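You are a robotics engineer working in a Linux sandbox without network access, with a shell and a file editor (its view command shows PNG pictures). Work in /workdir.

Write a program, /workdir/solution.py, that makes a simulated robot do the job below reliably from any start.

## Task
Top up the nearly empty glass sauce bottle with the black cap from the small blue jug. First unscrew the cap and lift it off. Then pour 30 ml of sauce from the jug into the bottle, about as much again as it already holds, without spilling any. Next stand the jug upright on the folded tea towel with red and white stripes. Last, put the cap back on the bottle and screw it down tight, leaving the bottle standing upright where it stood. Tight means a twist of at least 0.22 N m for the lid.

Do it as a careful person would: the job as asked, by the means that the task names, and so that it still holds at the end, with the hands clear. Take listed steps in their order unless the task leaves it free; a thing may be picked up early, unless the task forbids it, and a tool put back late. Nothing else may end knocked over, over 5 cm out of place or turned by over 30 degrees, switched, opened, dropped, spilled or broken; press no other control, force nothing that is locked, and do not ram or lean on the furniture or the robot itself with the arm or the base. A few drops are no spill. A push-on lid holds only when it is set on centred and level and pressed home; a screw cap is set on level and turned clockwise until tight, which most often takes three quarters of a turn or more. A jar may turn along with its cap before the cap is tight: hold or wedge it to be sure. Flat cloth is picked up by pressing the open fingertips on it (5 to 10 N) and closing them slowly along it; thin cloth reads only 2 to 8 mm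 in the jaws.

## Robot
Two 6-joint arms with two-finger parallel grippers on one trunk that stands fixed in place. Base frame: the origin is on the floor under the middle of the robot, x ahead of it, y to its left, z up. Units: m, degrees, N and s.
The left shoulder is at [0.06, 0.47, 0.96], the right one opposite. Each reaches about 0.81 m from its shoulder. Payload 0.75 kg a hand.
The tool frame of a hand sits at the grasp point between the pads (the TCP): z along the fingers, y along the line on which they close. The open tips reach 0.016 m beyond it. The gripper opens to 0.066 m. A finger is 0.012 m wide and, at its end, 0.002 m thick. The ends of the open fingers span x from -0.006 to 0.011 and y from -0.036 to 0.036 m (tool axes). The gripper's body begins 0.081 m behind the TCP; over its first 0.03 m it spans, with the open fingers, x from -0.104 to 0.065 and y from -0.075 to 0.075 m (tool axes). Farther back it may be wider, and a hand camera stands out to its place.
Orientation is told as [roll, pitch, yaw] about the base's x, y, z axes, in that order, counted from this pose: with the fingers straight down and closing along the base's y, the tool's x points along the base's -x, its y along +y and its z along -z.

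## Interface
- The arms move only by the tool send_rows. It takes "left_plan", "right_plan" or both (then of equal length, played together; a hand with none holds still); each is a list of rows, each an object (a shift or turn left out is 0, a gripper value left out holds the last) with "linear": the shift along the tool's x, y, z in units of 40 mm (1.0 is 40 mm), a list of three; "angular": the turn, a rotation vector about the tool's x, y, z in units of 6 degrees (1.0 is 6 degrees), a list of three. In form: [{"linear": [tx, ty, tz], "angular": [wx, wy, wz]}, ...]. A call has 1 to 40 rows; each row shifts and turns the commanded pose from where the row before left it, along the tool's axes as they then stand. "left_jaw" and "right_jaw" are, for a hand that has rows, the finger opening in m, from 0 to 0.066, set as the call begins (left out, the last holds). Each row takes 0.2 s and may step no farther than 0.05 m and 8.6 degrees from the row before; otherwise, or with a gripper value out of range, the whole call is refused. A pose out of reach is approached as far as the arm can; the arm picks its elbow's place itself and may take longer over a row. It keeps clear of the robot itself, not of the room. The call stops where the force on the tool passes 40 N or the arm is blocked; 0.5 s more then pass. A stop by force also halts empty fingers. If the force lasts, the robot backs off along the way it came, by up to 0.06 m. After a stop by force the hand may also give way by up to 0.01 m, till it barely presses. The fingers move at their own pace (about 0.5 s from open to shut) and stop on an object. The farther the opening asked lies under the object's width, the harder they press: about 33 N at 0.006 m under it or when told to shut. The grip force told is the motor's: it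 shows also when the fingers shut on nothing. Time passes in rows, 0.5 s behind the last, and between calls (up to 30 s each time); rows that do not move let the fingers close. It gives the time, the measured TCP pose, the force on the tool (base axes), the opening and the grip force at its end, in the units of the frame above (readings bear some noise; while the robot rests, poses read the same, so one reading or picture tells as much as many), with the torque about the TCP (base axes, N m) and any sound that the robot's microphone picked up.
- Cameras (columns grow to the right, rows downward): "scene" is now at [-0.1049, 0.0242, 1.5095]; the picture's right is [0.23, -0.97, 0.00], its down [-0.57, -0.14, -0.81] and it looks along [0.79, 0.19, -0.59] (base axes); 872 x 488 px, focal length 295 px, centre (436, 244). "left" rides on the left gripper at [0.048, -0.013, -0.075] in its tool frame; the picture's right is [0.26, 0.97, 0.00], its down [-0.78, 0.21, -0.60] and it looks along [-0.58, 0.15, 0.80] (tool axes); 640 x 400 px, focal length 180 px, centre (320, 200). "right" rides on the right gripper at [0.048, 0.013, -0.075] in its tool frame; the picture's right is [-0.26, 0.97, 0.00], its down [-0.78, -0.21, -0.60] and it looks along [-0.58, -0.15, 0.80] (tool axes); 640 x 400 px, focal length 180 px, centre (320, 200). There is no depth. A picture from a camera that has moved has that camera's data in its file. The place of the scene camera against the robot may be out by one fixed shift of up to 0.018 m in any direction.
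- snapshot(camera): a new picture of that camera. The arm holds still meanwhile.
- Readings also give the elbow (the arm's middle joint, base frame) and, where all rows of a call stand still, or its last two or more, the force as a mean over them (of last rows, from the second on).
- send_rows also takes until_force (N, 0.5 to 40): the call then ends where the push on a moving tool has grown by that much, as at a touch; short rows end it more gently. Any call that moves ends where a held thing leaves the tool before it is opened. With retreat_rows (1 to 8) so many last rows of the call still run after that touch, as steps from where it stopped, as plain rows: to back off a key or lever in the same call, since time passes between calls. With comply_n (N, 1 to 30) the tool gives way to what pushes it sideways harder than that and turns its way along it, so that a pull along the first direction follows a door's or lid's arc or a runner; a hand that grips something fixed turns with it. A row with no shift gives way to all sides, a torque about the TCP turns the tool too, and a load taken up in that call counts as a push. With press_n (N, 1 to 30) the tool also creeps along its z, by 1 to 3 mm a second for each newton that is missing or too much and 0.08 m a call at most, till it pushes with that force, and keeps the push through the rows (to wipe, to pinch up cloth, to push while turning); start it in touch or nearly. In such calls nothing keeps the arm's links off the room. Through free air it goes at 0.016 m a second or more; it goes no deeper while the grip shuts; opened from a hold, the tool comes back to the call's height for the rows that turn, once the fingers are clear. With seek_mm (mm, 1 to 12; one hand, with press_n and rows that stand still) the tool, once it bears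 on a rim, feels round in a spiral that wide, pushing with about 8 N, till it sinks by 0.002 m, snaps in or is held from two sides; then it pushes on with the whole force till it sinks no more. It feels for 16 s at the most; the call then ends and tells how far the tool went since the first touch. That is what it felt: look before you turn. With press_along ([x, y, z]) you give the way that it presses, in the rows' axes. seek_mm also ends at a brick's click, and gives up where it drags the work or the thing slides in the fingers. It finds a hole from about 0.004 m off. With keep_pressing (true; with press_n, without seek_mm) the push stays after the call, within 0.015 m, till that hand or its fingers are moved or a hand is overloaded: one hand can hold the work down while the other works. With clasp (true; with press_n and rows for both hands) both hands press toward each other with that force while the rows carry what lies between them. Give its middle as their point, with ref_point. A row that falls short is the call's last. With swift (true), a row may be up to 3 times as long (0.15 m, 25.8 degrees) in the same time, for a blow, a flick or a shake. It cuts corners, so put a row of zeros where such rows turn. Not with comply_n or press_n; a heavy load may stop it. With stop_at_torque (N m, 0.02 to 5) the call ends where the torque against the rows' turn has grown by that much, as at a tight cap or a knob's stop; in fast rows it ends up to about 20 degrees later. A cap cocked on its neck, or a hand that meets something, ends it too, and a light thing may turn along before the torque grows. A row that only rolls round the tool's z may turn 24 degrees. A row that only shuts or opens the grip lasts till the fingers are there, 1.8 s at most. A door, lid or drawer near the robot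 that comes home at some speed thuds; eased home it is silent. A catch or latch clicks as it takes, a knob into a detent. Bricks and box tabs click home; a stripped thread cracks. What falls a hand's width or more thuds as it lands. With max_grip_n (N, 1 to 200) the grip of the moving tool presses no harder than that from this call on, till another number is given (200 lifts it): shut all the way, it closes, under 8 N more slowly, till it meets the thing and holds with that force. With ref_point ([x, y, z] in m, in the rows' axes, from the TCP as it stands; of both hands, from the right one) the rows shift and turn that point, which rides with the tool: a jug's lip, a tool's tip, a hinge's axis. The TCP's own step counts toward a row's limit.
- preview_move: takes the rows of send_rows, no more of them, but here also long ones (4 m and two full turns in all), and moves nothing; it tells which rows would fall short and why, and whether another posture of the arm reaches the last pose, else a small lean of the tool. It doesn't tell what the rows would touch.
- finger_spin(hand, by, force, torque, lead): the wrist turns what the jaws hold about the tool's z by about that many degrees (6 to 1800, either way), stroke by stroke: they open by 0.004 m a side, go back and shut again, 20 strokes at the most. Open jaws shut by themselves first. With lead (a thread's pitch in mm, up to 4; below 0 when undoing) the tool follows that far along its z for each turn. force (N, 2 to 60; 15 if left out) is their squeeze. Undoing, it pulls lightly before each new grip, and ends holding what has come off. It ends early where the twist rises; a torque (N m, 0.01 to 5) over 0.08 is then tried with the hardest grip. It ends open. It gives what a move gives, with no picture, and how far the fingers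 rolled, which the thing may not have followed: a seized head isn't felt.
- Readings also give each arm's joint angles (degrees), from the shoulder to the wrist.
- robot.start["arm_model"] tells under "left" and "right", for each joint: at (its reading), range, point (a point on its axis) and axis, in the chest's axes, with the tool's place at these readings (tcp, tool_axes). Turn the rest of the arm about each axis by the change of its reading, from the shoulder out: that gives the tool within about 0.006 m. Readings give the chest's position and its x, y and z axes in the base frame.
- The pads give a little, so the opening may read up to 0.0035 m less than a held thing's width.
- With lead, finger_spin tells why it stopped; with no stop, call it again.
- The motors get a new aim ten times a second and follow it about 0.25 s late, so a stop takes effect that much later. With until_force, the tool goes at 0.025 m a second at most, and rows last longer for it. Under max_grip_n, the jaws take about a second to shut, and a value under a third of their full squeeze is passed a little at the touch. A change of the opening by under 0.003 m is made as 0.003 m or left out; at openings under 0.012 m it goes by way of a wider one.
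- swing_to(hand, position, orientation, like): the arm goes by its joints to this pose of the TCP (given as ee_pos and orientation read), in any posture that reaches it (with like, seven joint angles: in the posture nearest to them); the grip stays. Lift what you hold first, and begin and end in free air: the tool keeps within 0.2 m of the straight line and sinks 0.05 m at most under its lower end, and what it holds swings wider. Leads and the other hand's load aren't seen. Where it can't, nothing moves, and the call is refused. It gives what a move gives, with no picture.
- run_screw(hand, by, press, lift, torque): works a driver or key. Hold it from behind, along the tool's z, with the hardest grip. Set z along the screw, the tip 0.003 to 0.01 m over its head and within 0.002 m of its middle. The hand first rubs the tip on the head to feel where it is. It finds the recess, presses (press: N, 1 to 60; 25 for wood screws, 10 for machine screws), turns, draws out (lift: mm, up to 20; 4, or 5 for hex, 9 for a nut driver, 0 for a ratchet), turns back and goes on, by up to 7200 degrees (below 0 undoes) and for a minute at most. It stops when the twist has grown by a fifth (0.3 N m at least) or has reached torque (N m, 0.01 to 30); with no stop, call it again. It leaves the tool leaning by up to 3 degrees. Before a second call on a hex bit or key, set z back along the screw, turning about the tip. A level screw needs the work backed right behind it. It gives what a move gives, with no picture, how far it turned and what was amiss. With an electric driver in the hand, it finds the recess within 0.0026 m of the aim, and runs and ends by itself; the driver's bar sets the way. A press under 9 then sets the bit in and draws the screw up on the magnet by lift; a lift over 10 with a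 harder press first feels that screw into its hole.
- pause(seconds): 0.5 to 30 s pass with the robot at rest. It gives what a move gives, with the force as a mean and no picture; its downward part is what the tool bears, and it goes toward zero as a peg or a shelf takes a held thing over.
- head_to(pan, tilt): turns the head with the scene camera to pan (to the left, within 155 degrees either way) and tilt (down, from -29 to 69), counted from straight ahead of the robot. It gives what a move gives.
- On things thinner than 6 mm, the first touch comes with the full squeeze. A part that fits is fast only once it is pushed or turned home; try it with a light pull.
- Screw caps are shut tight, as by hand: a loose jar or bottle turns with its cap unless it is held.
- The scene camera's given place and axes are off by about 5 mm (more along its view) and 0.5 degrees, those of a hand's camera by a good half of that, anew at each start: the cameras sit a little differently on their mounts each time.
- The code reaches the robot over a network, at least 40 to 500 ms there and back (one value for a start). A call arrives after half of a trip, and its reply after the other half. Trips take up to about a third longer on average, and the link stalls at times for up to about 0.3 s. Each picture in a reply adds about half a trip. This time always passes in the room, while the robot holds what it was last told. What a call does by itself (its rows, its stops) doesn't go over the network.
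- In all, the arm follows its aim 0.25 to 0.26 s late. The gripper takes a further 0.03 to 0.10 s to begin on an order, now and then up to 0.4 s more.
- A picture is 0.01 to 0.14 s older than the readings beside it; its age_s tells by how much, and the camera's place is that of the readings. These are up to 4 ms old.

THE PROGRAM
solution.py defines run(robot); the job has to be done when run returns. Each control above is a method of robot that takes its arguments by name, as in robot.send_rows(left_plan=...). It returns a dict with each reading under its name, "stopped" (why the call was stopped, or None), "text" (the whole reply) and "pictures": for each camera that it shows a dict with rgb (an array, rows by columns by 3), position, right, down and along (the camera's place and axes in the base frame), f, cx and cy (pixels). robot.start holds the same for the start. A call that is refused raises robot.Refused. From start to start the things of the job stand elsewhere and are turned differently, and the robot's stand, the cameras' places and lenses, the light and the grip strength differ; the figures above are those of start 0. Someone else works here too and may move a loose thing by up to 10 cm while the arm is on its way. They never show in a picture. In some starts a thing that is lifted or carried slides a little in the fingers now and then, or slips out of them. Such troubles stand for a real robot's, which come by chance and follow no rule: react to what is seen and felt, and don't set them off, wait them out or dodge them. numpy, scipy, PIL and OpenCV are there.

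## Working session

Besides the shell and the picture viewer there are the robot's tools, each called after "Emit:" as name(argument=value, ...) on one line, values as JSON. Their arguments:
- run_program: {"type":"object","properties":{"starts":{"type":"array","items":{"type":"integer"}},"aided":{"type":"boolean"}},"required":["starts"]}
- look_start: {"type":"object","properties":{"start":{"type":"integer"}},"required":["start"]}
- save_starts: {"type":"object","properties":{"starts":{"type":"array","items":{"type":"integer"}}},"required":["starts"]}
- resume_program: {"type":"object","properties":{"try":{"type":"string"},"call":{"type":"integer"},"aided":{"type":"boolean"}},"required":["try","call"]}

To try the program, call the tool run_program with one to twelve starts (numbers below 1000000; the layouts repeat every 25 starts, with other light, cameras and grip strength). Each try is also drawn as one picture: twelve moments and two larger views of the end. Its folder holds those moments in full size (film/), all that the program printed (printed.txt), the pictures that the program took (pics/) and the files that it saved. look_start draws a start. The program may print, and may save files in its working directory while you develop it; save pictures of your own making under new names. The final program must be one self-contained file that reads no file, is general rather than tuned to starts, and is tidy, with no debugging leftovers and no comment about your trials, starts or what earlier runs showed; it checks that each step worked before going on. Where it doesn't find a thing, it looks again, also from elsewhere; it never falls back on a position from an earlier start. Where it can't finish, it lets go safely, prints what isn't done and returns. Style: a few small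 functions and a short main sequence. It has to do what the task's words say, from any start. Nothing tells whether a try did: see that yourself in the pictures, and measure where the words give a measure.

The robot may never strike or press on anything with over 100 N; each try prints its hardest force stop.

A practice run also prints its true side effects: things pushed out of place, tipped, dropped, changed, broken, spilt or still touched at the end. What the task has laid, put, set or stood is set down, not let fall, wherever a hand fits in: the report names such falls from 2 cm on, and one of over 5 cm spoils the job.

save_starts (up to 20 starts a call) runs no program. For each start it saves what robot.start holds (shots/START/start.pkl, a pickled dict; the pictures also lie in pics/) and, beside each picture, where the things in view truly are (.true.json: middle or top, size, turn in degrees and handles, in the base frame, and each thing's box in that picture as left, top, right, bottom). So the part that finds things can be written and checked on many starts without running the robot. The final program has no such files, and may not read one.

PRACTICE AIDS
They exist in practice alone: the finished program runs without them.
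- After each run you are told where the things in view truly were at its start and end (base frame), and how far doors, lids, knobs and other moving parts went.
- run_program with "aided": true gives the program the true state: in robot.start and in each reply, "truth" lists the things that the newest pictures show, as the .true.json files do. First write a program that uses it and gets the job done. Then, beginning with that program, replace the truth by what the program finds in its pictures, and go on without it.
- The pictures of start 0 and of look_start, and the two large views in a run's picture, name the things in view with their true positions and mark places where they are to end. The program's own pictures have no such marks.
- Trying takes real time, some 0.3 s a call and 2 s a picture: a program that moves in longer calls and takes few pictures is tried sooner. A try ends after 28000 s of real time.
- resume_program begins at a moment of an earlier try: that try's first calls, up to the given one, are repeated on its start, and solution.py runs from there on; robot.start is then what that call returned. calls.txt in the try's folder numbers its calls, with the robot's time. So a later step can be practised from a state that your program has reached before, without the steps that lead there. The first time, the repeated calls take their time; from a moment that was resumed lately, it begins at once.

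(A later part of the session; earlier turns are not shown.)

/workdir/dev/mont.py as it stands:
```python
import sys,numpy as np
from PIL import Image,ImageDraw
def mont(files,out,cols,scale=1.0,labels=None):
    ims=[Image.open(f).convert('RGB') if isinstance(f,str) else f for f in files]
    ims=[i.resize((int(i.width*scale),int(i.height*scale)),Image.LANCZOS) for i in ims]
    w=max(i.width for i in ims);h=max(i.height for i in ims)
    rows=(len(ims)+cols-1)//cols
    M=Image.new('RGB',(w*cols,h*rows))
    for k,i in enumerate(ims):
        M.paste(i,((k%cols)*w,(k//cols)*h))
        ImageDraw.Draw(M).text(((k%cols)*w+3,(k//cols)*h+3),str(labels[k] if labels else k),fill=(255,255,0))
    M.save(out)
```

```bash
cd /workdir; cat src/c_fit.py src/d_scene.py
```

```text
# ---------------------------------------------------------------- fitting shapes to pictures

Part = namedtuple('Part', 'pieces colour weight hides', defaults=[False])


def bottle_shape(level=24, up=(0, 0, 1), capped=True):
    """The bottle's parts, the foremost first; it stands on the origin with its label toward x."""
    band = lambda angles, *rims: loft(np.stack([circle(z, radius, angles) for z, radius in rims], 1))
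    ring = band(np.arange(-180, 181, 20), (150.5, 14.5), (150.5, 12), (152.1, 14.5), (152.1, 12))
    arc, surface = np.linspace(-76.5, 76.5, 9), circle(level, 22)
    surface[:, 2] -= surface[:, :2] @ up[:2] / up[2]
    glass = ((0.9, 24), (84, 24), (109.7, 19.5), (133.8, 11.9), (168, 12))
    return [Part([circle(171, 14.4)], None, 0.7, True)] * capped + [
        Part(ring + CAP * capped, 'black', 1, True),
        Part(band(arc, (37.5, 24.1), (90.6, 24.1)), 'pale', 0.8, True),
        Part(band(arc, (31.8, 24.1), (37.5, 24.1)) + band(arc, (90.6, 23.7), (103.4, 21.4)), 'dark', 0.7, True),
        Part(loft([circle(4.1, 22), surface]), 'amber', 0.8),
        Part(loft([circle(*rim) for rim in glass]), None, 0.3)]


CAP = loft([circle(155.8, 14.6), circle(171, 14.5)])
JUG = [Part(JUG_BODY + JUG_HANDLE, 'blue', 1), Part([JUG_BODY[-1][len(AROUND):]], None, 0.4), Part(JUG_HANDLE[2:-2], None, 0.3)]
BOTTLE = bottle_shape()


def middle_of(shape, pose):
    return apply(pose, np.mean([part.pieces[len(part.pieces) // 2].mean(0) for part in shape], 0) * [0, 0, 1])


def outlines(view, shape, pose, gap):
    """For each part, the points that lie on its visible outline and the outward directions there."""
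    cover = view.silhouette([], pose, 2)
    for part in shape:
        points, normals = [], []
        for piece in part.pieces:
            pixels = view.project(apply(pose, piece))
            hull = cv2.convexHull(pixels.astype(np.float32), returnPoints=False)[:, 0]
            following = np.r_[hull[1:], hull[0]]
            sides = pixels[following] - pixels[hull]
            lengths = norm(sides, axis=1) + 1e-9
            ends = np.cumsum(lengths)
            at = np.arange(min(gap, ends[-1]) / 2, min(ends[-1], 2000), gap)
            k = np.searchsorted(ends, at)
            back = ((ends[k] - at) / lengths[k])[:, None]
            points.append(piece[hull[k]] * back + piece[following[k]] * (1 - back))
            normals.append(sides[k, ::-1] * [1, -1] / lengths[k, None])
        points, normals = apply(pose, np.vstack(points)), np.vstack(normals)
        pixels, own = 2 * view.project(points)[None], view.silhouette(part.pieces, pose, 2)
        keep = (sample(own, pixels + 1.6 * normals) + sample(cover, pixels - 2 * normals))[0] == 0
        if part.hides:
            cover |= own
        yield part, points[keep], normals[keep]


def sweep(view, shape, guesses, reach):
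    """Slide each guess over the picture; give them at their best places, the best first."""
    names, half = list(view.colours), reach // 2
    layers = view.slopes + [view.colours[name] * view.clear for name in names]
    layers = np.array([cv2.resize(layer, None, fx=0.5, fy=0.5, interpolation=cv2.INTER_AREA) for layer in layers])
    layers = np.pad(layers, [(0, 0), (half, half), (half, half)])
    windows = np.lib.stride_tricks.sliding_window_view(layers, (2 * half + 1,) * 2, (1, 2))
    found = []
    for pose in guesses:
        score = np.zeros(windows.shape[-2:])
        for part, points, normals in outlines(view, shape, pose, 3):
            pixels = view.project(points)
            terms = [(np.round(np.arctan2(*normals.T[::-1]) * 8 / np.pi).astype(int) % 8, 0, 1.0)]
            if part.colour:
                terms += [(8 + names.index(part.colour), -2, 0.6), (8 + names.index(part.colour), 2.5, -0.3)]
            for layer, out, weight in terms:
                x, y = np.clip((pixels + out * normals) // 2, 0, np.subtract(windows.shape[2:0:-1], 1)).astype(int).T
                score += weight * part.weight * windows[layer, y, x].sum(0) / (len(points) + 10)
        slide = 2 * (np.array(np.unravel_index(score.argmax(), score.shape))[::-1] - half)
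        middle, eye = middle_of(shape, pose), view.pose[:3, 3]
        place = eye + view.ray(view.project(middle) + slide) * norm(middle - eye)
        found.append((score.max(), shift(*(place - middle)) @ pose))
    return [pose for _, pose in sorted(found, key=lambda entry: -entry[0])]


def nearest_edges(view, pixels, normals, reach, colour=None):
    """How far along each normal an edge lies, and how clear it is."""
    steps = np.arange(-reach - 2, reach + 2.1, 0.5)
    line = pixels[:, None] + steps[:, None] * normals[:, None]
    tone = sum(sample(view.tone, line + side * normals[:, None, ::-1] * [1, -1]) for side in (-1, 0, 1)) / 3
    slope = norm(tone[:, 5:-3] + tone[:, 6:-2] - tone[:, 3:-5] - tone[:, 2:-6], axis=2)
    peak = (slope >= np.roll(slope, 1, 1)) & (slope >= np.roll(slope, -1, 1))
    clarity = slope / (slope + 2) * peak * sample(view.clear, line[:, 4:-4])
    if colour:
        inside = sample(view.colours[colour], line)
        clarity *= 0.1 + 0.4 * inside[:, :-8] + 0.5 * np.clip(inside[:, :-8] - inside[:, 8:], 0, 1)
    best = 1 + (clarity * np.exp(-0.5 * (steps[4:-4] / reach) ** 2))[:, 1:-1].argmax(1)
    rows = np.arange(len(best))
    before, top, after = (slope[rows, best + k] for k in (-1, 0, 1))
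    fine = np.clip((before - after) / np.minimum(2 * (before - 2 * top + after), -1e-6), -0.5, 0.5)
    return steps[4 + best] + fine / 2, clarity[rows, best]


def settle(rates, gaps, weights, drift, spread, reach):
    """The step of a pose that best closes the gaps to the edges."""
    step, hold = np.zeros(6), 10 / np.square(spread)
    for _ in range(6):
        trust = weights / (1 + (4 * (gaps - rates @ step) / reach) ** 2) / reach ** 2 * 2
        step = np.linalg.solve(rates.T @ (trust[:, None] * rates) + np.diag(hold),
                               rates.T @ (trust * gaps) - hold * drift)
    return step


def edge_rates(view, points, normals, pivot):
    """How fast points cross their edges for each way of nudging them."""
    pixels = view.project(points)
    ways = [1e-4 * axis for axis in np.eye(3)] + [np.cross(axis, points - pivot) * np.radians(1e-4) for axis in np.eye(3)]
    return np.stack([((view.project(points + way) - pixels) * normals).sum(1) * 1e4 for way in ways], 1)


def fit(view, shape, pose, prior, spread, reaches=(4, 3, 2, 2)):
    """Pull a shape onto the picture's edges; also gives how much of its outlines was met, 0.15 by chance."""
    for reach in reaches:
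        pivot, seen = middle_of(shape, pose), []
        for part, points, normals in outlines(view, shape, pose, 1.5):
            if len(points):
                pixels = view.project(points)
                seen.append((edge_rates(view, points, normals, pivot), *nearest_edges(view, pixels, normals, reach, part.colour),
                             part.weight, sample(view.clear, pixels[None]).sum()))
        if not seen:
            return pose, 0.0
        rates, gaps, clarities, weights, _ = zip(*seen)
        drift = np.r_[pivot - middle_of(shape, prior), spin(pose @ inv(prior))]
        step = settle(np.vstack(rates), np.hstack(gaps), np.hstack([*map(np.multiply, clarities, weights)]), drift, spread, reach)
        pose = nudge(pose, step, pivot)
    met = [(clarity @ np.exp(-(gap - rate @ step) ** 2) + 2.4) / (shown + 20) for rate, gap, clarity, _, shown in seen]
    fit.met=np.round(met,2)
    return pose, np.exp(np.average(np.log(np.add(met, 0.03)), weights=weights))


def locate(view, shape, prior, loose, tilt, twist):
    """Find a shape that lies within about so many metres and degrees of the prior."""
    spread, rng, found = [loose] * 3 + [tilt, tilt, max(tilt, twist)], np.random.default_rng(0), [(prior, 0)]
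    for scale in (1, 0.4, 0.25)[:2 + (loose > 0.015)]:
        guesses, count = [], int(12 + scale * min(4000 * loose + 10 * tilt + twist, 280))
        for (a, b, c, d), (pose, _) in zip(rng.uniform(-scale, scale, (count, 4)), cycle(found[:3])):
            middle = middle_of(shape, pose)
            sight = middle - view.pose[:3, 3]
            guesses.append(nudge(pose @ turn(z=twist * a), np.r_[sight / norm(sight) * loose * b, tilt * c, tilt * d, 0], middle))
        guesses = sweep(view, shape, guesses, int(np.clip(1.3 * scale * loose * view.focal / norm(sight), 6, 90)))
        found += [fit(view, shape, guess, prior, spread) for guess in guesses[:3 + count // 25]]
        found.sort(key=lambda entry: -entry[1])
    return found[0]


def find_eye(view, tool, opening):
    """Where a hand's camera truly sits, from where its own fingers appear."""
    counts = np.maximum(5, norm(FINGER_EDGES[:, 3:] - FINGER_EDGES[:, :3], axis=1) / 0.0025).astype(int)
    ends = np.repeat(FINGER_EDGES + np.tile([0, (opening - 0.066) / 2, 0], 2), counts, 0)
    shares = np.hstack([(np.arange(count) + 0.5) / count for count in counts])[:, None]
    points, ahead = (np.vstack([line, line * [1, -1, 1]]) for line in (
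        ends[:, :3] + (shares + extra) * (ends[:, 3:] - ends[:, :3]) for extra in (0, 0.01)))
    along = view.project(apply(tool, ahead)) - view.project(apply(tool, points))
    normals = along[:, ::-1] * [1, -1] / norm(along, axis=1)[:, None]
    offsets = np.array(list(product(np.arange(-0.01, 0.0101, 0.001), repeat=3)))
    pixels = view.project(apply(tool, points) + offsets[:, None])
    layers = np.round(np.arctan2(*normals.T[::-1]) * 8 / np.pi).astype(int) % 8
    score = sum(sample(view.slopes[k], pixels[:, layers == k]).sum(1) for k in set(layers))
    moved, eye = shift(*offsets[score.argmax()]), view.pose[:3, 3]
    for reach in (5, 3, 2, 2):
        seen = apply(moved @ tool, points)
        gaps, clarity = nearest_edges(view, view.project(seen), normals, reach)
        drift = np.r_[apply(moved, eye) - eye, spin(moved)]
        step = settle(edge_rates(view, seen, normals, eye), gaps, clarity, drift, [0.02] * 3 + [1.0] * 3, reach)
        moved = nudge(moved, step, eye)
    return inv(moved) @ view.pose


# ---------------------------------------------------------------- the counter

COUNTER, CELL = 0.915, 0.005
GRID = np.stack(np.mgrid[0.2:0.9:CELL, -0.6:0.7:CELL, COUNTER:1], -1)[:, :, 0]


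def search(view, shape, near=None, step=0.09):
    """Where a shape stands on the counter, anywhere or near a place, and how well it fits there."""
    def best(poses):
        return max((fit(view, shape, pose, pose, [0.06, 0.06, 3e-4, 0.15, 0.15, 90], (4, 3, 3, 2, 2)) for pose in poses),
                   key=lambda found: found[1])

    places = product(np.arange(0.3, 0.8, step), np.arange(-0.4, 0.5, step), [COUNTER]) if near is None else [near]
    guesses = [shift(*place) @ turn(z=yaw) for place, yaw in product(places, range(0, 360, 45 if near is None else 15))]
    picks = []
    for pose in sweep(view, shape, guesses, int(step * view.focal)):
        sight = middle_of(shape, pose) - view.pose[:3, 3]
        pose = shift(*sight * (guesses[0] - pose)[2, 3] / sight[2]) @ pose
        if sum(norm((pose - other)[:3, 3]) < 0.04 for other in picks) < 2:
            picks.append(pose)
    pose = best(picks[:24])[0]
    return best(pose @ turn(z=yaw) for yaw in range(0, 360, 15))


def disc(radius):
    return cv2.getStructuringElement(cv2.MORPH_ELLIPSE, (2 * int(radius) + 1,) * 2)


def patches(mask):
    """For each pixel of a mask, the area of the patch that it belongs to."""
    _, labels, stats, _ = cv2.connectedComponentsWithStats(mask.astype(np.uint8), connectivity=4)
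    return stats[labels, cv2.CC_STAT_AREA] * mask


def largest_patch(mask):
    areas = patches(mask)
    return areas >= max(areas.max(), 1)


def hull(mask):
    filled = np.zeros(mask.shape, np.uint8)
    if mask.any():
        cv2.fillConvexPoly(filled, cv2.convexHull(np.argwhere(mask.T).astype(np.int32)), 1)
    return filled > 0


def find_towel(view):
    """The cells that the striped towel covers."""
    red, green, blue = cv2.split(sample(view.rgb, view.project(GRID + [0, 0, 0.008])))
    stripes = ((red > 2 * green) & (green - blue < 0.2 * (red - green)) & (red > 50)).astype(np.uint8)
    cloth = cv2.morphologyEx(cv2.morphologyEx(stripes, cv2.MORPH_CLOSE, disc(3)), cv2.MORPH_OPEN, disc(4))
    return cv2.dilate(hull(largest_patch(cloth)).astype(np.uint8), disc(1)) > 0


def bare_pixels(view):
    """Where the picture is smooth and colourless, as the counter is."""
    smooth = cv2.medianBlur(view.rgb, 5)
    rough = cv2.morphologyEx(np.sqrt(smooth + 4), cv2.MORPH_GRADIENT, disc(1)).max(2) > 1.5
    red, green, blue = cv2.split(smooth)
    coloured = (red > 1.25 * green + 8) | (blue > 1.35 * red + 12) | (np.ptp(smooth, axis=2) > 0.33 * smooth.max(2) + 12)
    busy = cv2.morphologyEx((rough | coloured).astype(np.uint8), cv2.MORPH_CLOSE, disc(2))
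    return (patches(busy == 0) > (0.11 * view.focal) ** 2).astype(np.uint8)


class Survey:
    """The room on and over the counter: a thing can only stand as tall as hides no bare counter."""

    def __init__(self, view, jug=None):
        """With the jug's pose, the jug counts as gone."""
        self.towel, bare = find_towel(view), bare_pixels(view)
        if self.towel.any():
            bare |= cv2.dilate(view.silhouette([GRID[self.towel]], shift(z=0.008)), disc(5))
        if jug is not None:
            bare |= cv2.dilate(view.silhouette(JUG_BODY + JUG_HANDLE, jug), disc(5))
        hidden = np.logical_and.accumulate([sample(bare, view.project(GRID + [0, 0, z])) == 0 for z in np.arange(0, 0.25, 0.01)])
        floor = largest_patch(~hidden[0])
        hidden &= np.logical_or.accumulate(np.logical_or.accumulate(distance_transform_edt(hull(floor)) > 5, 0), 1)
        hidden[:2] |= self.towel
        self.air = distance_transform_edt(~hidden, (0.01, CELL, CELL))
        self.ground = distance_transform_edt(floor & ~self.towel, CELL)

    def cells(self, points):
        return tuple(np.clip((points - GRID[0, 0])[..., :2] / CELL + 0.5, 0, np.subtract(GRID.shape[:2], 1)).astype(int).T)

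    def room(self, place):
        """How far the counter is bare around a place."""
        return self.ground[self.cells(place)]

    def gap(self, points):
        """How near the points come to anything that stands on the counter."""
        levels = np.clip((points[:, 2] - COUNTER) / 0.01, 0, None)
        layers = np.minimum(levels.astype(int), len(self.air) - 1)
        return np.hypot(self.air[(layers, *self.cells(points))], 0.01 * (levels - layers)).min()
```

```bash
cd /workdir; cat src/e_hand.py src/f_plan.py
```

```text
# ---------------------------------------------------------------- hands

PLAY = np.array([0.16, 0.9, 0.4, 0.08, 0.15, 0.1])
SAG = np.array([0, 0.95, 0.4, 0, 0.2, 0])
OPEN, ALOFT = 0.066, 1.16


def rows_between(start, end):
    count = int(max(norm((end - start)[:3, 3]) / 0.048, norm(spin(inv(start) @ end)) / 8.4)) + 1
    way, twist = (end - start)[:3, 3] / count, spin(inv(start) @ end) / count
    return [{'linear': (way @ (start @ turn(*twist * k))[:3, :3] / 0.04).tolist(), 'angular': (twist / 6).tolist()}
            for k in range(count)]


class Hand:
    """An arm with sticky joints: its aim leads by their play while it moves, and rests in the middle of it."""

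    def __init__(self, robot, name, readings):
        self.robot, self.name, self.readings = robot, name, readings
        self.side = 1 if name == 'left' else -1
        self.aim, self.bias = self.pose, -SAG
        picture = robot.start['pictures'][name]
        self.eye = inv(self.pose) @ find_eye(View(picture), self.pose, self.opening)
        self.home, self.held = self.pose, None

    @property
    def pose(self):
        roll, pitch, yaw = self.readings[self.name + '_orientation']
        return shift(*self.readings[self.name + '_ee_pos']) @ turn(z=yaw) @ turn(y=pitch) @ turn(x=roll) @ turn(y=180)

    @property
    def joints(self):
        return inverse(self.side, self.pose)

    @property
    def opening(self):
        return self.readings[self.name + '_grip_width']

    @property
    def load(self):
        """The pose of what the hand holds."""
        return self.pose @ self.held

    def send(self, rows, jaw=None, **options):
        """Play rows; gives why they were stopped, if they were."""
        if jaw is not None:
            options[self.name + '_jaw'] = jaw
        for first in range(0, len(rows), 40):
            self.readings.update(self.robot.send_rows(**{self.name + '_plan': rows[first:first + 40]}, **options))
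            if self.readings['stopped']:
                self.aim = self.pose
                return self.readings['stopped']

    def follow(self, path, jaw=None, rest=True):
        """Go along a run of joint angles."""
        aims, way, last = [self.aim], np.zeros(6), self.joints
        for joints in path:
            moving = np.abs(joints - last) > 0.04
            way, last = np.where(moving, np.sign(joints - last), way), np.where(moving, joints, last)
            aims.append(forward(self.side, joints + self.bias + PLAY * way))
        if rest:
            aims += [aims[-1]] * 3 + [forward(self.side, path[-1] + self.bias)]
        self.aim = aims[-1]
        stopped = self.send([row for pair in zip(aims, aims[1:]) for row in rows_between(*pair)], jaw)
        if stopped:
            raise Trouble(f'the {self.name} hand was stopped: {stopped}')

    def move(self, pose, within=0.004, step=0.03, angle=6.0, jaw=None):
        """Go straight to a pose, and correct what the friction leaves."""
        path = trace(self.side, [self.pose] + glide(self.pose, pose, step, angle))
        if leeway(path) < -8:
            raise Trouble(f'the {self.name} arm cannot go that way')
        self.follow(path[1:], jaw)
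        for _ in range(3):
            if norm((pose - self.pose)[:3, 3]) < within:
                break
            self.bias = np.clip(self.bias + path[-1] - self.joints, -SAG - 1.5, -SAG + 1.5)
            self.follow(path[-1:])

    def swing(self, pose, jaw=None):
        """Go to a pose, or as near as the joints allow, by turning them evenly."""
        start, end = self.joints, np.clip(inverse(self.side, pose), LOWEST - 4, HIGHEST + 4)
        shares = (1 - np.cos(np.linspace(0, np.pi, int(np.abs(end - start).max() / 4) + 4)[1:])) / 2
        self.bias = -SAG
        self.follow(start + shares[:, None] * (end - start), jaw)

    def travel(self, pose, jaw=None):
        """Go to a pose by way of the free air over the counter."""
        for stop in (self.pose, pose):
            if stop[2, 3] < ALOFT - 0.02:
                self.swing(shift(z=ALOFT - stop[2, 3]) @ stop)
        self.swing(pose, jaw)

    def carry(self, pose, **how):
        self.move(pose @ inv(self.held), **how)

    def roll(self, angle, step=10, **options):
        count = int(np.ceil(abs(angle) / step))
        self.aim = self.aim @ turn(z=angle)
        return self.send([{'angular': [0, 0, angle / count / 6]}] * count, **options)

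    def grip(self, opening):
        self.send([{}] * 4, opening)
        return self.opening

    def look(self):
        view = View(self.robot.snapshot(camera=self.name)['pictures'][self.name])
        view.pose = self.pose @ self.eye
        view.hide(finger_shape(self.opening), self.pose)
        view.clear[362:] = 0
        return view

    def find(self, shape, guess, loose, tilt, twist=15):
        pose, quality = locate(self.look(), shape, guess, loose, tilt, twist)
        if quality < 0.2:
            raise Trouble(f'the {self.name} hand does not see its thing where it should be')
        return pose

    def check(self, shape, loose=0.006, tilt=6, twist=10):
        """See how the thing sits in the fingers now."""
        self.held = inv(self.pose) @ self.find(shape, self.load, loose, tilt, twist)
# ---------------------------------------------------------------- grips and plans

LEFT, RIGHT = 1, -1
LIP, MOUTH = np.array([0.0385, 0, 0.1]), 0.168
HAND = np.vstack([box((-26, 27), range(-75, 76, 30), (-81, -111)), box((40, 62), (-25, 25), (-72, -92)),
                  box((-110, -70), (-21, 21), (-95, -140)), box((-35, 35), (-35, 35), (-150, -195, -240)),
                  box((-20, 20), (-50, 50), [-45])])


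def upright(pose):
    """The same axis and foot, without the turn about that axis."""
    sideways = np.cross([0, 0, 1], pose[:3, 2])
    return put(turn(*sideways / (norm(sideways) + 1e-9) * lean(pose)), pose[:3, 3])


def neck_grip(heading, dip=30):
    return shift(z=0.14) @ pointing(heading, dip) @ shift(-0.003, 0, -0.008)


def body_grip(heading):
    return shift(z=0.075) @ pointing(heading, 14) @ shift(-0.003)


def collar_grip(heading, dip):
    return shift(z=0.083) @ pointing(heading, dip) @ shift(-0.003, 0, -0.004)


def handle_grip(side, share=0.36, heading=80, dip=22):
    """One finger through the jug's handle, from its right (1) or its left (-1)."""
    (point,), (along,) = handle_line([share])
    ahead = pointing(heading * side, dip)[:3, 2]
    across = np.cross(ahead, along) / norm(np.cross(ahead, along))
    pose = np.eye(4)
    pose[:3] = np.array([np.cross(across, ahead), across, ahead, point]).T
    return pose @ shift(-0.003, 0, -0.003)


def pouring(heading, tilt, rise=0.016):
    """The jug's pose against the bottle's foot, its lip over the mouth."""
    return turn(z=heading) @ shift(-0.003, 0, MOUTH + rise) @ turn(y=tilt) @ shift(*-LIP)


def choose(what, options, margins):
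    """The option that is roomiest all round; a margin of 1 is ample, one of 0 too tight."""
    best, least = None, 1.0
    for option in options:
        cost = 0
        for margin in margins(*option):
            cost += np.exp(-4 * margin)
            if cost >= least:
                break
        else:
            best, least = option, cost
    if best is None:
        raise Trouble('no room to ' + what)
    choose.last=np.round(list(margins(*best)),1)
    return best


def ease(side, *poses):
    """The margin of the joints on the way through these poses."""
    way = [pose for pair in zip(poses, poses[1:]) for pose in glide(*pair, 0.15, 30)]
    return (leeway(trace(side, [poses[0]] + way), 46) + 4) / 13


def approach(tool, rise=0.1):
    return tool @ shift(z=-0.1), tool, shift(z=rise) @ tool


def swept(tool):
    """Points of the hand as it comes up to a pose."""
    return np.vstack([apply(tool @ shift(z=-back), HAND) for back in (0, 0.04, 0.08)])


def apart(points, place, radius, height):
    """How far the points stay from a round thing that stands at a place."""
    off = points - place
    return np.hypot(np.maximum(norm(off[:, :2], axis=1) - radius, 0), np.maximum(off[:, 2] - height, 0)).min()


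def spots(survey, room):
    """Bare places on the counter, the roomiest first."""
    places = GRID[::4, ::4][survey.ground[::4, ::4] > room]
    return [shift(*place) for place in sorted(places, key=survey.room, reverse=True) if place[0] < 0.7 and place[1] < 0.3]


def plan_bottle_pick(survey, bottle):
    def margins(heading, dip):
        tool = upright(bottle) @ neck_grip(heading, dip)
        yield 1.5 - abs(dip - 30) / 20
        yield survey.gap(swept(tool)) / 0.05
        yield ease(LEFT, *approach(tool))

    return choose('take the bottle', product(range(-110, 41, 10), (30, 22, 38)), margins)


def plan_jug_pick(survey, jug):
    def margins(heading, dip):
        tool = jug @ collar_grip(heading, dip)
        yield (abs(wrap(2 * heading + 180)) / 2 - 35) / 25
        yield (dip - 25) / 17
        yield survey.gap(swept(tool)) / 0.05 + 0.2
        yield ease(LEFT, *approach(tool, 0.07))

    return collar_grip(*choose('take the jug', product(range(0, 360, 10), (45, 38, 31)), margins))


def handle_margins(survey, jug, side):
    tool = jug @ handle_grip(side)
    yield survey.gap(swept(tool) + [0, 0, 0.02]) / 0.05
    yield ease(RIGHT, *approach(tool, 0.15))


def plan_jug_move(survey, tool, held):
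    """Where the left hand stands the jug so that the right can take its handle."""
    def margins(spot, yaw):
        jug, side = spot @ turn(z=yaw), 1 if np.sin(np.radians(50 - yaw)) > 0 else -1
        yield (survey.room(spot[:3, 3]) - 0.03) / 0.04
        yield 0.6 + 3 * spot[1, 3]
        yield from handle_margins(survey, jug, side)
        down = jug @ inv(held)
        yield survey.gap(swept(down)) / 0.05
        yield ease(LEFT, tool, shift(z=0.07) @ down, down, down @ shift(z=-0.08))

    spot, yaw = choose('move the jug', product(spots(survey, 0.04), range(-180, 180, 15)), margins)
    return spot @ turn(z=yaw)


def plan_handle(survey, jug):
    return choose("take the jug's handle", [(1,), (-1,)], lambda side: handle_margins(survey, jug, side))[0]


def plan_stand(survey, jug, side, tool):
    """Where the right hand stands the open bottle, and from which heading."""
    corridor, towel = swept(jug @ handle_grip(side)), GRID[survey.towel].mean(0)

    def margins(spot, heading):
        place, down = spot[:3, 3], spot @ body_grip(heading)
        yield (survey.room(place) - 0.02) / 0.04
        yield (norm(place - jug[:3, 3]) - 0.1) / 0.05
        yield apart(corridor, place, 0.024, 0.17) / 0.05
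        yield (norm(place - towel) - 0.09) / 0.06
        yield min(apart(swept(down), other, 0.045, 0.12) for other in (jug[:3, 3], towel)) / 0.05
        yield survey.gap(swept(down) + [0, 0, 0.02]) / 0.05
        yield ease(RIGHT, tool, shift(z=0.2) @ down, down, down @ shift(z=-0.08))
        yield max(ease(RIGHT, *(spot @ pouring(50 - side * off, tilt) @ handle_grip(side) for tilt in (0, 75))) for off in (50, 70, 90))

    return choose('stand the bottle', product(spots(survey, 0.03), range(30, 121, 10)), margins)


def lookout(bottle, azimuth, side, eye):
    """The left tool's pose from which its camera sees the bottle and the jug's spout past the cap."""
    tool = pointing(azimuth + (180 if side > 0 else 190), 25, 100 if side > 0 else 90)
    return upright(bottle) @ put(tool, apply(turn(z=azimuth), [0.165, 0, 0.165]) - tool[:3, :3] @ eye[:3, 3])


def plan_pour(survey, bottle, side, tool, eye):
    """Which way the spout points, and from where the left hand watches."""
    def margins(heading, aside):
        azimuth = heading + side * aside
        yield (150 - aside) / 35
        yield (aside - 40) / 35
        yield (abs(wrap(azimuth - bearing(bottle[:3, 0]))) - 60) / 60
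        watch = lookout(bottle, azimuth, side, eye)
        yield ease(LEFT, watch @ shift(z=-0.05), watch)
        yield survey.gap(apply(watch, HAND)) / 0.05 + 0.2
        ways = [upright(bottle) @ pouring(heading, tilt, rise) @ handle_grip(side) for tilt, rise in ((0, 0.13), (30, 0.02), (75, 0.02))]
        yield ease(RIGHT, tool, *ways)
        yield survey.gap(apply(ways[1], HAND)) / 0.05

    heading, aside = choose('pour', product(range(-180, 180, 10), range(60, 141, 10)), margins)
    return heading, heading + side * aside


def plan_rest(survey, bottle, tool, held):
    """The jug's pose on the towel."""
    towel = GRID[survey.towel].mean(0) + [0, 0, 0.017]

    def margins(yaw):
        down = shift(*towel) @ turn(z=yaw) @ inv(held)
        yield apart(swept(down), bottle[:3, 3], 0.024, 0.17) / 0.06
        yield survey.gap(swept(down) + [0, 0, 0.02]) / 0.05
        yield ease(RIGHT, tool, shift(z=0.18) @ down, down, down @ shift(z=-0.08))

    return shift(*towel) @ turn(z=choose('stand the jug on the towel', product(range(-180, 180, 10)), margins)[0])
```

```bash
cd /workdir; cat src/g_job.py; ls dev; cat dev/log.py; cat dev/res.py
```

```text
# ---------------------------------------------------------------- taking and setting down

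def scene(job):
    return View(job.robot.snapshot(camera='scene')['pictures']['scene'])


def seek(view, shape):
    pose, quality = search(view, shape)
    if quality < 0.27:
        raise Trouble('a thing is not to be seen on the counter')
    return pose


def take(hand, shape, pose, grip, width, backs):
    """Home in on a thing that is in view and shut on it; grip gives the tool's pose for a pose of the thing."""
    pose = hand.find(shape, pose, 0.04, 7, 20)
    for back, loose, tilt in zip(backs, (0.025, 0.006), (5, 2)):
        hand.move(grip(pose) @ shift(z=-back), within=0.002)
        pose = hand.find(shape, pose, loose, tilt)
    hand.move(grip(pose), within=0.0015, step=0.01)
    hand.held = inv(hand.pose) @ pose
    if abs(hand.grip(0) - width) > 0.004:
        raise Trouble(f'the {hand.name} hand did not get a proper hold')
    return pose


def pick(hand, shape, seen, grip, width, backs, opening=OPEN):
    """Take a thing from the counter and raise it a little; gives where it stood by this hand's readings."""
    hand.travel(shift(*seen[:3, 3] + [0, 0, 0.06]) @ pointing(bearing(grip(seen)[:3, 2]), 45) @ shift(z=-0.17), opening)
    pose = take(hand, shape, seen, grip, width, backs)
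    hand.move(shift(z=0.025) @ hand.pose, step=0.008)
    hand.check(shape, tilt=10)
    return pose


def touch_down(hand, pose):
    """Lower what the hand holds till the hand no longer follows."""
    tool = pose @ inv(hand.held)
    hand.move(shift(z=0.04) @ tool)
    lags = []
    for height in np.arange(0.035, -0.06, -0.005):
        hand.follow(trace(hand.side, [shift(z=height) @ tool]), rest=False)
        lags.append(hand.pose[2, 3] - tool[2, 3] - height)
        if lags[-1] > min(lags) + 0.008:
            return hand.follow([hand.joints])
    raise Trouble(f'the {hand.name} hand finds nothing to set its thing on')


def let_go(hand, opening=OPEN):
    hand.grip(opening)
    hand.held = None
    hand.move(hand.pose @ shift(z=-0.07), within=0.01, step=0.012)


def stand(job, hand, shape, spot, drift, within, opening=OPEN):
    """Stand a thing on a spot of the scene camera's picture, which the hand's readings put off by drift."""
    target = shift(*drift) @ spot
    for _ in range(3):
        touch_down(hand, target)
        seen, quality = search(scene(job), shape, spot[:3, 3])
        if quality < 0.27 or norm((seen - spot)[:3, 3]) < within:
            break
        target = shift(*(spot - seen)[:3, 3]) @ put(target, hand.load[:3, 3])
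        hand.move(shift(z=0.04) @ hand.pose)
    stood = hand.load
    let_go(hand, opening)
    hand.travel(hand.home)
    return stood


# ---------------------------------------------------------------- the steps of the job

STATION, ASIDE = shift(0.3, 0.06, 1.05), shift(0.36, -0.36, 1.13) @ body_grip(50)
TILTED = shift(0.3, 0.04, 1.05) @ turn(z=120) @ turn(y=30) @ turn(z=-120)


def fetch_bottle(job):
    """The left hand lifts the bottle by its neck."""
    view = scene(job)
    job.place = seek(view, BOTTLE)
    heading, dip = plan_bottle_pick(Survey(view), job.place)
    job.stood = pick(job.left, BOTTLE, job.place, lambda pose: upright(pose) @ neck_grip(heading, dip), 0.024, [0.05])
    job.left.move(shift(*job.stood[:3, 3] + [0, 0, 0.135]) @ neck_grip(bearing(job.stood[:3, 3] - shoulder(LEFT)), dip))


def hand_over(job):
    """Pass the bottle to the right hand, with the label toward that hand as far as the arms allow."""
    left, right = job.left, job.right
    label = bearing(left.load[:3, 0]) - bearing(left.pose[:3, 2])
    heading = -55 + np.clip(wrap(-95 - label + 55), -30, 40)
    left.carry(STATION @ turn(z=heading + label))
    right.swing(STATION @ body_grip(90) @ shift(z=-0.12))
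    take(right, BOTTLE[2:], left.load, lambda pose: upright(pose) @ body_grip(90), 0.045, [0.06])
    let_go(left)
    left.swing(left.home)
    right.check(BOTTLE[1:])
    right.move(ASIDE)


def move_jug(job):
    """Stand the jug where the right hand can take its handle."""
    left, view = job.left, scene(job)
    seen = seek(view, JUG)
    survey = Survey(view, seen)
    grip = plan_jug_pick(survey, seen)
    spot = plan_jug_move(survey, shift(z=0.07) @ seen @ grip, inv(grip))
    drift = (pick(left, JUG, seen, lambda pose: pose @ grip, 0.059, (0.085, 0.055)) - seen)[:3, 3]
    for stop in (seen, spot):
        left.carry(shift(*drift + [0, 0, 0.06]) @ stop, step=0.02, angle=4)
    left.check(JUG)
    stand(job, left, JUG, spot, drift, 0.02)


def cap_grip(roll):
    return shift(z=0.171) @ pointing(-60, 90, roll) @ shift(-0.001, 0, -0.0045)


def offer(right, shape):
    """Hold the bottle aslant, its top toward the left hand; gives its shape with the sauce lying level."""
    right.move(STATION @ body_grip(90))
    right.carry(TILTED @ inv(upright(right.load)) @ right.load)
    shape = shape(right.load[2, :3])
    right.check([part for part in shape if len(part.pieces[0]) != len(AROUND)])
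    return shape


def unscrew(job):
    left, right = job.left, job.right
    left.swing(TILTED @ cap_grip(160) @ shift(z=-0.09), 0.048)
    shape = offer(right, lambda up: bottle_shape(24, up))
    take(left, shape, right.load, lambda pose: upright(pose) @ cap_grip(160), 0.028, (0.045, 0.022))
    left.check(shape, 0.003, 2)
    left.roll(-320)
    left.move(left.pose @ shift(z=-0.03), step=0.005)
    left.move(left.pose @ shift(z=-0.05))
    left.swing(left.home)
    right.move(STATION @ body_grip(90))
    right.move(ASIDE)
    right.check(bottle_shape(capped=False))


def stand_bottle(job):
    right, view = job.right, scene(job)
    jug, survey = seek(view, JUG), Survey(view)
    side = plan_handle(Survey(view, jug), jug)
    spot, heading = plan_stand(survey, jug, side, right.pose)
    job.spot = spot @ turn(z=heading + bearing(right.load[:3, 0]) - bearing(right.pose[:3, 2]))
    right.carry(shift(z=0.2) @ job.spot)
    job.bottle = stand(job, right, bottle_shape(capped=False), job.spot, np.zeros(3), 0.015)


def fetch_jug(job):
    right, view = job.right, scene(job)
    seen = seek(view, JUG)
    job.spot = search(view, bottle_shape(capped=False), job.spot[:3, 3])[0]
    job.side = plan_handle(Survey(view, seen), seen)
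    grip = handle_grip(job.side)
    job.heading, job.azimuth = plan_pour(Survey(view), job.spot, job.side, shift(z=0.2) @ seen @ grip, job.left.eye)
    job.drift = (pick(right, JUG, seen, lambda pose: pose @ grip, 0.009, (0.06, 0.03), 0.032) - seen)[:3, 3]
    right.carry(shift(*job.drift + [0, 0, 0.2]) @ seen)


def pour(job):
    left, right, heading = job.left, job.right, job.heading
    shape = bottle_shape(capped=False)
    left.travel(lookout(job.spot, job.azimuth, job.side, left.eye) @ shift(z=-0.05))
    mine = left.find(shape, job.spot, 0.04, 7, 20)
    left.move(lookout(mine, job.azimuth, job.side, left.eye))
    mine = left.find(shape, mine, 0.008, 3)
    base = shift(*job.bottle[:3, 3])
    right.carry(base @ pouring(heading, 0, 0.13))
    right.carry(base @ pouring(heading, 28, 0.05))
    right.check(JUG)
    guess = shift(*(mine - base)[:3, 3]) @ right.load
    loose, tilt = 0.03, 8
    for angle, rise in [(28, 0.03), (28, 0.018)] + [(a, 0.016) for a in (32, 36, 40, 43, 46, 49, 52, 55, 58, 61, 64, 67)]:
        jug = left.find(JUG, guess, loose, tilt, tilt)
        want = upright(mine) @ pouring(heading, angle, rise)
        print('lip', angle, ((apply(inv(upright(mine) @ turn(z=heading)) @ jug, LIP) - [0, 0, MOUTH]) * 1000).round(1), spin(inv(upright(mine) @ turn(z=heading)) @ jug).round(1))
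        before = right.load
        right.carry(before @ inv(jug) @ want, within=0.002, step=0.008, angle=2)
        job.robot.pause(seconds=1)
        guess, loose, tilt = jug @ inv(before) @ right.load, 0.004, 2
    right.carry(right.load @ shift(*LIP) @ turn(y=-40) @ shift(*-LIP))
    left.find(shape, mine, 0.004, 2)


STEPS = [fetch_bottle, hand_over, move_jug, unscrew, stand_bottle, fetch_jug, pour]


def run(robot):
    readings = dict(robot.start)
    job = SimpleNamespace(robot=robot, left=Hand(robot, 'left', readings), right=Hand(robot, 'right', readings))
    for step in STEPS:
        step(job)
S.py
arm0.py
bund.py
cache.py
cfg.py
cons.py
dbg.py
e1.py
e2.py
e3.py
e4.py
e5.py
e6.py
e7.py
f1.py
f2.py
f3.py
f4.py
f5.py
f6.py
f7.py
feas.py
fing.py
fing2.py
fitfr.py
fitjug.py
g1.py
layouts.py
lib0.py
log.py
loop.py
many.py
many2.py
mont.py
obs.py
old.py
plot.py
q1.py
rect.py
refit.py
res.py
sh.py
sub.py
t1.py
t2.py
t3.py
tmap.py
tplan.py
tplan2.py
tscene.py
var.py
vis0.py
vr.py
vz.py
zoom.py


# ---- development logging
import pickle, time, traceback, sys, base64, copy
np.set_printoptions(suppress=True, linewidth=200, precision=4)
SHOTS, LAST, STATES, SPENT, TIMES = [], {}, {}, {}, []
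def thing(name):
    l=[x for x in LAST.get('truth') or [] if x['name']==name and x['centre'][0]<.78]
    return l[0] if l else None
def true(*names):
    return ' '.join(f"{n[:5]}{np.round(np.array(t['centre'])*1000).astype(int)}y{t.get('yaw')}t{t.get('tilt')}" for n in names or ('hot sauce bottle','cream jug','lid') for t in [thing(n)] if t)
def caller(k=2):
    f=sys._getframe(k); names=[]
    while f and f.f_code.co_name not in ('run','_run'): names.append(f.f_code.co_name); f=f.f_back
    return '/'.join(n for n in names[::-1] if n not in('find','<lambda>','<genexpr>','<listcomp>','attempt','wrapped','take','pick'))
def keep(tag,view,shape,T,q,guess=None,a=()):
    SHOTS.append(dict(tag=tag.split('/')[0],rgb=view.rgb.astype(np.uint8),cam=view.pose,f=view.focal,c=view.centre,clear=view.clear.astype(np.uint8),T=T,guess=guess,args=a,q=q,shape=[tuple(p) for p in shape],truth=LAST.get('truth'),readings={k:v for k,v in LAST.items() if k[:5] in('left_','right')}))
_locate=locate
def locate(view,shape,guess,*a,**k):
    T,q=_locate(view,shape,guess,*a,**k); tag=caller()
    print(f"[{LAST.get('n')}] #{len(SHOTS)} {tag} q{q:.2f}",((middle_of(shape,T)-middle_of(shape,guess))*1000).round().astype(int),spin(T@inv(guess)).round().astype(int),true() if VERBOSE else '',flush=True)
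    keep(tag,view,shape,T,q,guess,a)
    return T,q
_search=search
def search(view,shape,near=None):
    T,q=_search(view,shape,near); tag=caller()
    print(f"[{LAST.get('n')}] #{len(SHOTS)} {tag} scene q{q:.2f}",(T[:2,3]*1000).round(),round(bearing(T[:3,0])),'' if near is None else ((T[:3,3]-near)*1000).round()); keep(tag,view,shape,T,q)
    return T,q
_choose=choose
def choose(what,options,margins):
    r=_choose(what,options,margins); print('plan',what,[x[:2,3] if isinstance(x,np.ndarray) else x for x in r],np.round(list(margins(*r)),1)); return r
class Spy:
    def __init__(s,r): s.r=r; s.start=r.start; s.Refused=r.Refused; LAST.update(r.start); LAST['n']=0
    def __getattr__(s,name):
        def call(**k):
            t=time.time(); x=getattr(s.r,name)(**k); SPENT[name]=round(SPENT.get(name,0)+time.time()-t,1); TIMES.append((LAST['n']+1,caller(),round(time.time()-t,1),round(x.get('clock',0)-LAST['clock'],1))); LAST['n']+=1; LAST.update({a:b for a,b in x.items() if a!='pictures'})
            extra=[l[:160] for l in x['text'].split('\n') if any(w in l.lower() for w in('sound','stopped','hear','short'))]
            if extra: print(f"[{LAST['n']}]",caller(),extra)
            return x
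        return call
_grip=Hand.grip
def grip(self,opening):
    w=_grip(self,opening); print(f"[{LAST['n']}]",caller(),self.name,'grip',w,true()); return w
Hand.grip=grip
VERBOSE=False; RESUME=None; UNTIL=None
def save(job,name):
    d={k:v for k,v in vars(job).items() if k not in('robot','left','right')}
    for h in (job.left,job.right): d[h.name]={k:v for k,v in vars(h).items() if k not in('robot','readings')}
    STATES[name]=(LAST['n'],copy.deepcopy(d),dict(job.left.readings,pictures=None,text=None)); print('== ',name,'at call',LAST['n'],flush=True)
def wrapped(step):
    def wrapped(job):
        if UNTIL==step.__name__: save(job,UNTIL); raise SystemExit
        save(job,step.__name__); return step(job)
    wrapped.__name__=step.__name__; wrapped.__doc__=step.__doc__
    return wrapped
_run=run
def run(robot):
    global STEPS
    t0=time.time(); spy=Spy(robot)
    STEPS=[wrapped(s) for s in STEPS]
    try:
        if RESUME:
            name,(n,d,readings)=pickle.loads(base64.b64decode(RESUME)); LAST['n']=n; readings.update(robot.start)
            job=SimpleNamespace(**d,robot=spy)
            for side in ('left','right'):
                h=Hand.__new__(Hand); vars(h).update(d[side],robot=spy,readings=readings); setattr(job,side,h)
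            if 'experiment' in globals(): experiment(job)
            else:
                for step in STEPS[[s.__name__ for s in STEPS].index(name):]: step(job)
        else: _run(spy)
    except SystemExit: pass
    except Exception: traceback.print_exc(limit=-3,file=sys.stdout)
    finally:
        open('times.txt','w').write('\n'.join(' '.join(map(str,t)) for t in TIMES)); pickle.dump(SHOTS,open('shots.pkl','wb')); pickle.dump(STATES,open('states.pkl','wb')); print('calls',LAST['n'],'clock',LAST['clock'],'real',round(time.time()-t0),SPENT,'cpu',round(time.process_time()),time.strftime('%T',time.gmtime(t0)))
import sys,glob,pickle,base64
S=pickle.load(open(glob.glob(f'/workdir/runs/{sys.argv[1]}*')[0]+'/states.pkl','rb')); n=sys.argv[2]
open('/workdir/solution.py','a').write(f"RESUME={base64.b64encode(pickle.dumps((n,S[n])))!r}\n"+(f"UNTIL={sys.argv[3]!r}\n" if len(sys.argv)>3 else ''))
print('resume at call',S[n][0])
```

```bash
cd /workdir; ls runs; cat runs/024*/times.txt | awk '{print}' | head -80; cat runs/024*/printed.txt | tail -30; cat dev/g1.py; cat dev/sh.py; cat dev/S.py
```

```text
003_start3
004_start7
005_start19
005_start28
005_start3
006_start28
006_start3
007_start28
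007_start3
008_start0
008_start6
009_start32
009_start7
010_start0
010_start3
010_start7
011_start0
012_start0
012_start7
013_start0
013_start7
014_start12
014_start15
015_start12
016_start12
017_start12
018_start12
019_start12
020_start0
021_start0
022_start0
023_start0
023_start12
024_start0
1 move_jug/scene 2.2 0.0
2 move_jug/travel/swing/follow/send 21.6 13.1
3 move_jug/travel/swing/follow/send 7.2 3.2
4 move_jug/look 1.9 -16.3
5 move_jug/move/follow/send 12.5 6.8
6 move_jug/move/follow/send 5.4 2.0
7 move_jug/move/follow/send 3.9 1.9
8 move_jug/look 1.6 -27.0
9 move_jug/move/follow/send 8.9 5.0
10 move_jug/move/follow/send 3.4 2.0
11 move_jug/move/follow/send 3.8 1.9
12 move_jug/look 1.5 -35.9
13 move_jug/move/follow/send 7.8 4.9
14 move_jug/move/follow/send 4.2 1.9
15 move_jug/grip/grip/send 4.7 2.0
16 move_jug/move/follow/send 6.3 2.8
17 move_jug/move/follow/send 7.7 1.9
18 move_jug/move/follow/send 5.5 2.1
19 move_jug/check/look 1.9 -51.5
20 move_jug/carry/move/follow/send 10.6 4.1
==  move_jug at call 0
[1] #0 move_jug/seek scene q0.54 [481. 180.] -1 
plan take the jug [30, 45] [1.  1.2 0.7 2.1]
plan move the jug [array([0.4, 0.1]), 0] [1.  0.9 1.  1.1 1.3 1.3]
[4] #1 move_jug q0.66 [20 -4  8] [-1 -1 -1] 
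[8] #2 move_jug q0.60 [-1  3 -2] [1 0 0] 
[12] #3 move_jug q0.54 [-1 -1 -1] [0 0 0] 
[15] move_jug left grip 0.0594 hot s[542  97 999]y124.0t0 cream[483 185 965]y179.0t0 lid[ 542   97 1078]y124.0t0
[19] #4 move_jug/check q0.40 [ 0 -1 -2] [ 1  1 -1] 
[20] move_jug/carry/move/follow/send ['stopped in row 5 (left hand): the held thing left the tool; the commanded pose is now the measured one']
Traceback (most recent call last):
  File "solution.py", line 605, in carry
    self.move(pose @ inv(self.held), **how)
    ~~~~~~~~~^^^^^^^^^^^^^^^^^^^^^^^^^^^^^^
  File "solution.py", line 583, in move
    self.follow(path[1:], jaw)
    ~~~~~~~~~~~^^^^^^^^^^^^^^^
  File "solution.py", line 576, in follow
    raise Trouble(f'the {self.name} hand was stopped: {stopped}')
<run_path>.Trouble: the left hand was stopped: stopped in row 5 (left hand): the held thing left the tool; the commanded pose is now the measured one
calls 20 clock 55.6 real 137 {'snapshot': 9.1, 'send_rows': 113.5} cpu 15 21:54:01
def look_in(job):
    L=job.left; j=seek(scene(job),JUG); L.travel(shift(*j[:3,3]+[0,0,.13])@pointing(bearing(j[:3,3]-shoulder(1)),90)@shift(-.048)); L.find(JUG,j,.03,6); L.travel(L.home)
def stop(job): pass
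STEPS=[move_jug,look_in,stop]
from S import *
import sys
def shots(run): return pickle.load(open(glob.glob(f'/workdir/runs/{run}*')[0]+'/shots.pkl','rb'))
def view_of(s):
    c=s['cam']; v=View(dict(rgb=s['rgb'],f=s['f'],cx=s['c'][0],cy=s['c'][1],right=c[:3,0],down=c[:3,1],along=c[:3,2],position=c[:3,3])); v.clear=s['clear'].astype(np.float32); return v
if __name__=='__main__':
    S_=shots(sys.argv[1]); idx=eval(sys.argv[2]) if len(sys.argv)>2 else range(len(S_)); cols=int(sys.argv[3]) if len(sys.argv)>3 else 5; pad=int(sys.argv[4]) if len(sys.argv)>4 else 15
    mont([overlay(view_of(S_[i]),[(S_[i]['shape'],S_[i]['T'])],flip=True,size=(1500//cols,1500//cols*3//4),pad=pad) for i in idx],'/tmp/a.png',cols,labels=[f"{i} {S_[i]['tag']} {S_[i]['q']:.2f}" for i in idx])
import os,json,pickle,glob
from PIL import Image,ImageDraw
for _f in ('a_geom','b_vis','c_fit','d_scene','f_plan'):
    if os.path.exists(f'/workdir/src/{_f}.py'): exec(compile(open(f'/workdir/src/{_f}.py').read(),_f,'exec'))
from mont import mont
np.set_printoptions(suppress=True,linewidth=200,precision=4)
def load(f):
    d=json.load(open(f[:-4]+'.json')); d['rgb']=np.array(Image.open(f).convert('RGB')); return d
def rpy(o,p): return shift(*p)@turn(z=o[2])@turn(y=o[1])@turn(x=o[0])@turn(y=180)
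NOM={1:put(turn(-31.14,-23.99,72.45),np.array([.0482,-.0128,-.0747])),-1:put(turn(-25.67,-33.38,100.81),np.array([.0482,.0128,-.0747]))}
def tool_of(pic,side): return View(pic).pose@inv(NOM[side])
def truth(s):
    t=json.load(open(f'/workdir/shots/{s}/pics/000_scene.true.json'))['things']; g=lambda n:[x for x in t if x['name']==n][0]
    b,j,w=g('hot sauce bottle'),g('cream jug'),g('folded tea towel')
    return dict(bottle=shift(*b['centre'][:2],.915)@turn(z=b['yaw']-90),jug=shift(*j['centre'][:2],.915)@turn(z=j['yaw']+180)@shift(.018),towel=shift(*w['centre'][:2],.932)@turn(z=w['yaw']))
def overlay(view,items,k=3,pad=25,gamma=.7,flip=False,size=None):
    U=[view.project(P) for sh,T in items for _,P,_ in outlines(view,[Part(*p) for p in sh],T,2.5)]; A=np.vstack(U)
    h,w=view.rgb.shape[:2]; lo=np.clip(A.min(0)-pad,0,[w-20,h-20]).astype(int); hi=np.clip(A.max(0)+pad,20,[w,h]).astype(int)
    if size: k=min(size[0]/(hi-lo)[0],size[1]/(hi-lo)[1])
    im=Image.fromarray((255*(view.rgb/255)**gamma*(.75+.25*view.clear[...,None])).astype(np.uint8)).crop((*lo,*hi)).resize(tuple(((hi-lo)*k).astype(int)),Image.BICUBIC); d=ImageDraw.Draw(im)
    for i,u in enumerate(U):
        for x,y in (u-lo)*k: d.rectangle([x-.6,y-.6,x+.4,y+.4],fill=[(0,255,0),(255,0,255),(0,255,255),(255,255,0)][i%4])
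    return im.rotate(180) if flip else im
```

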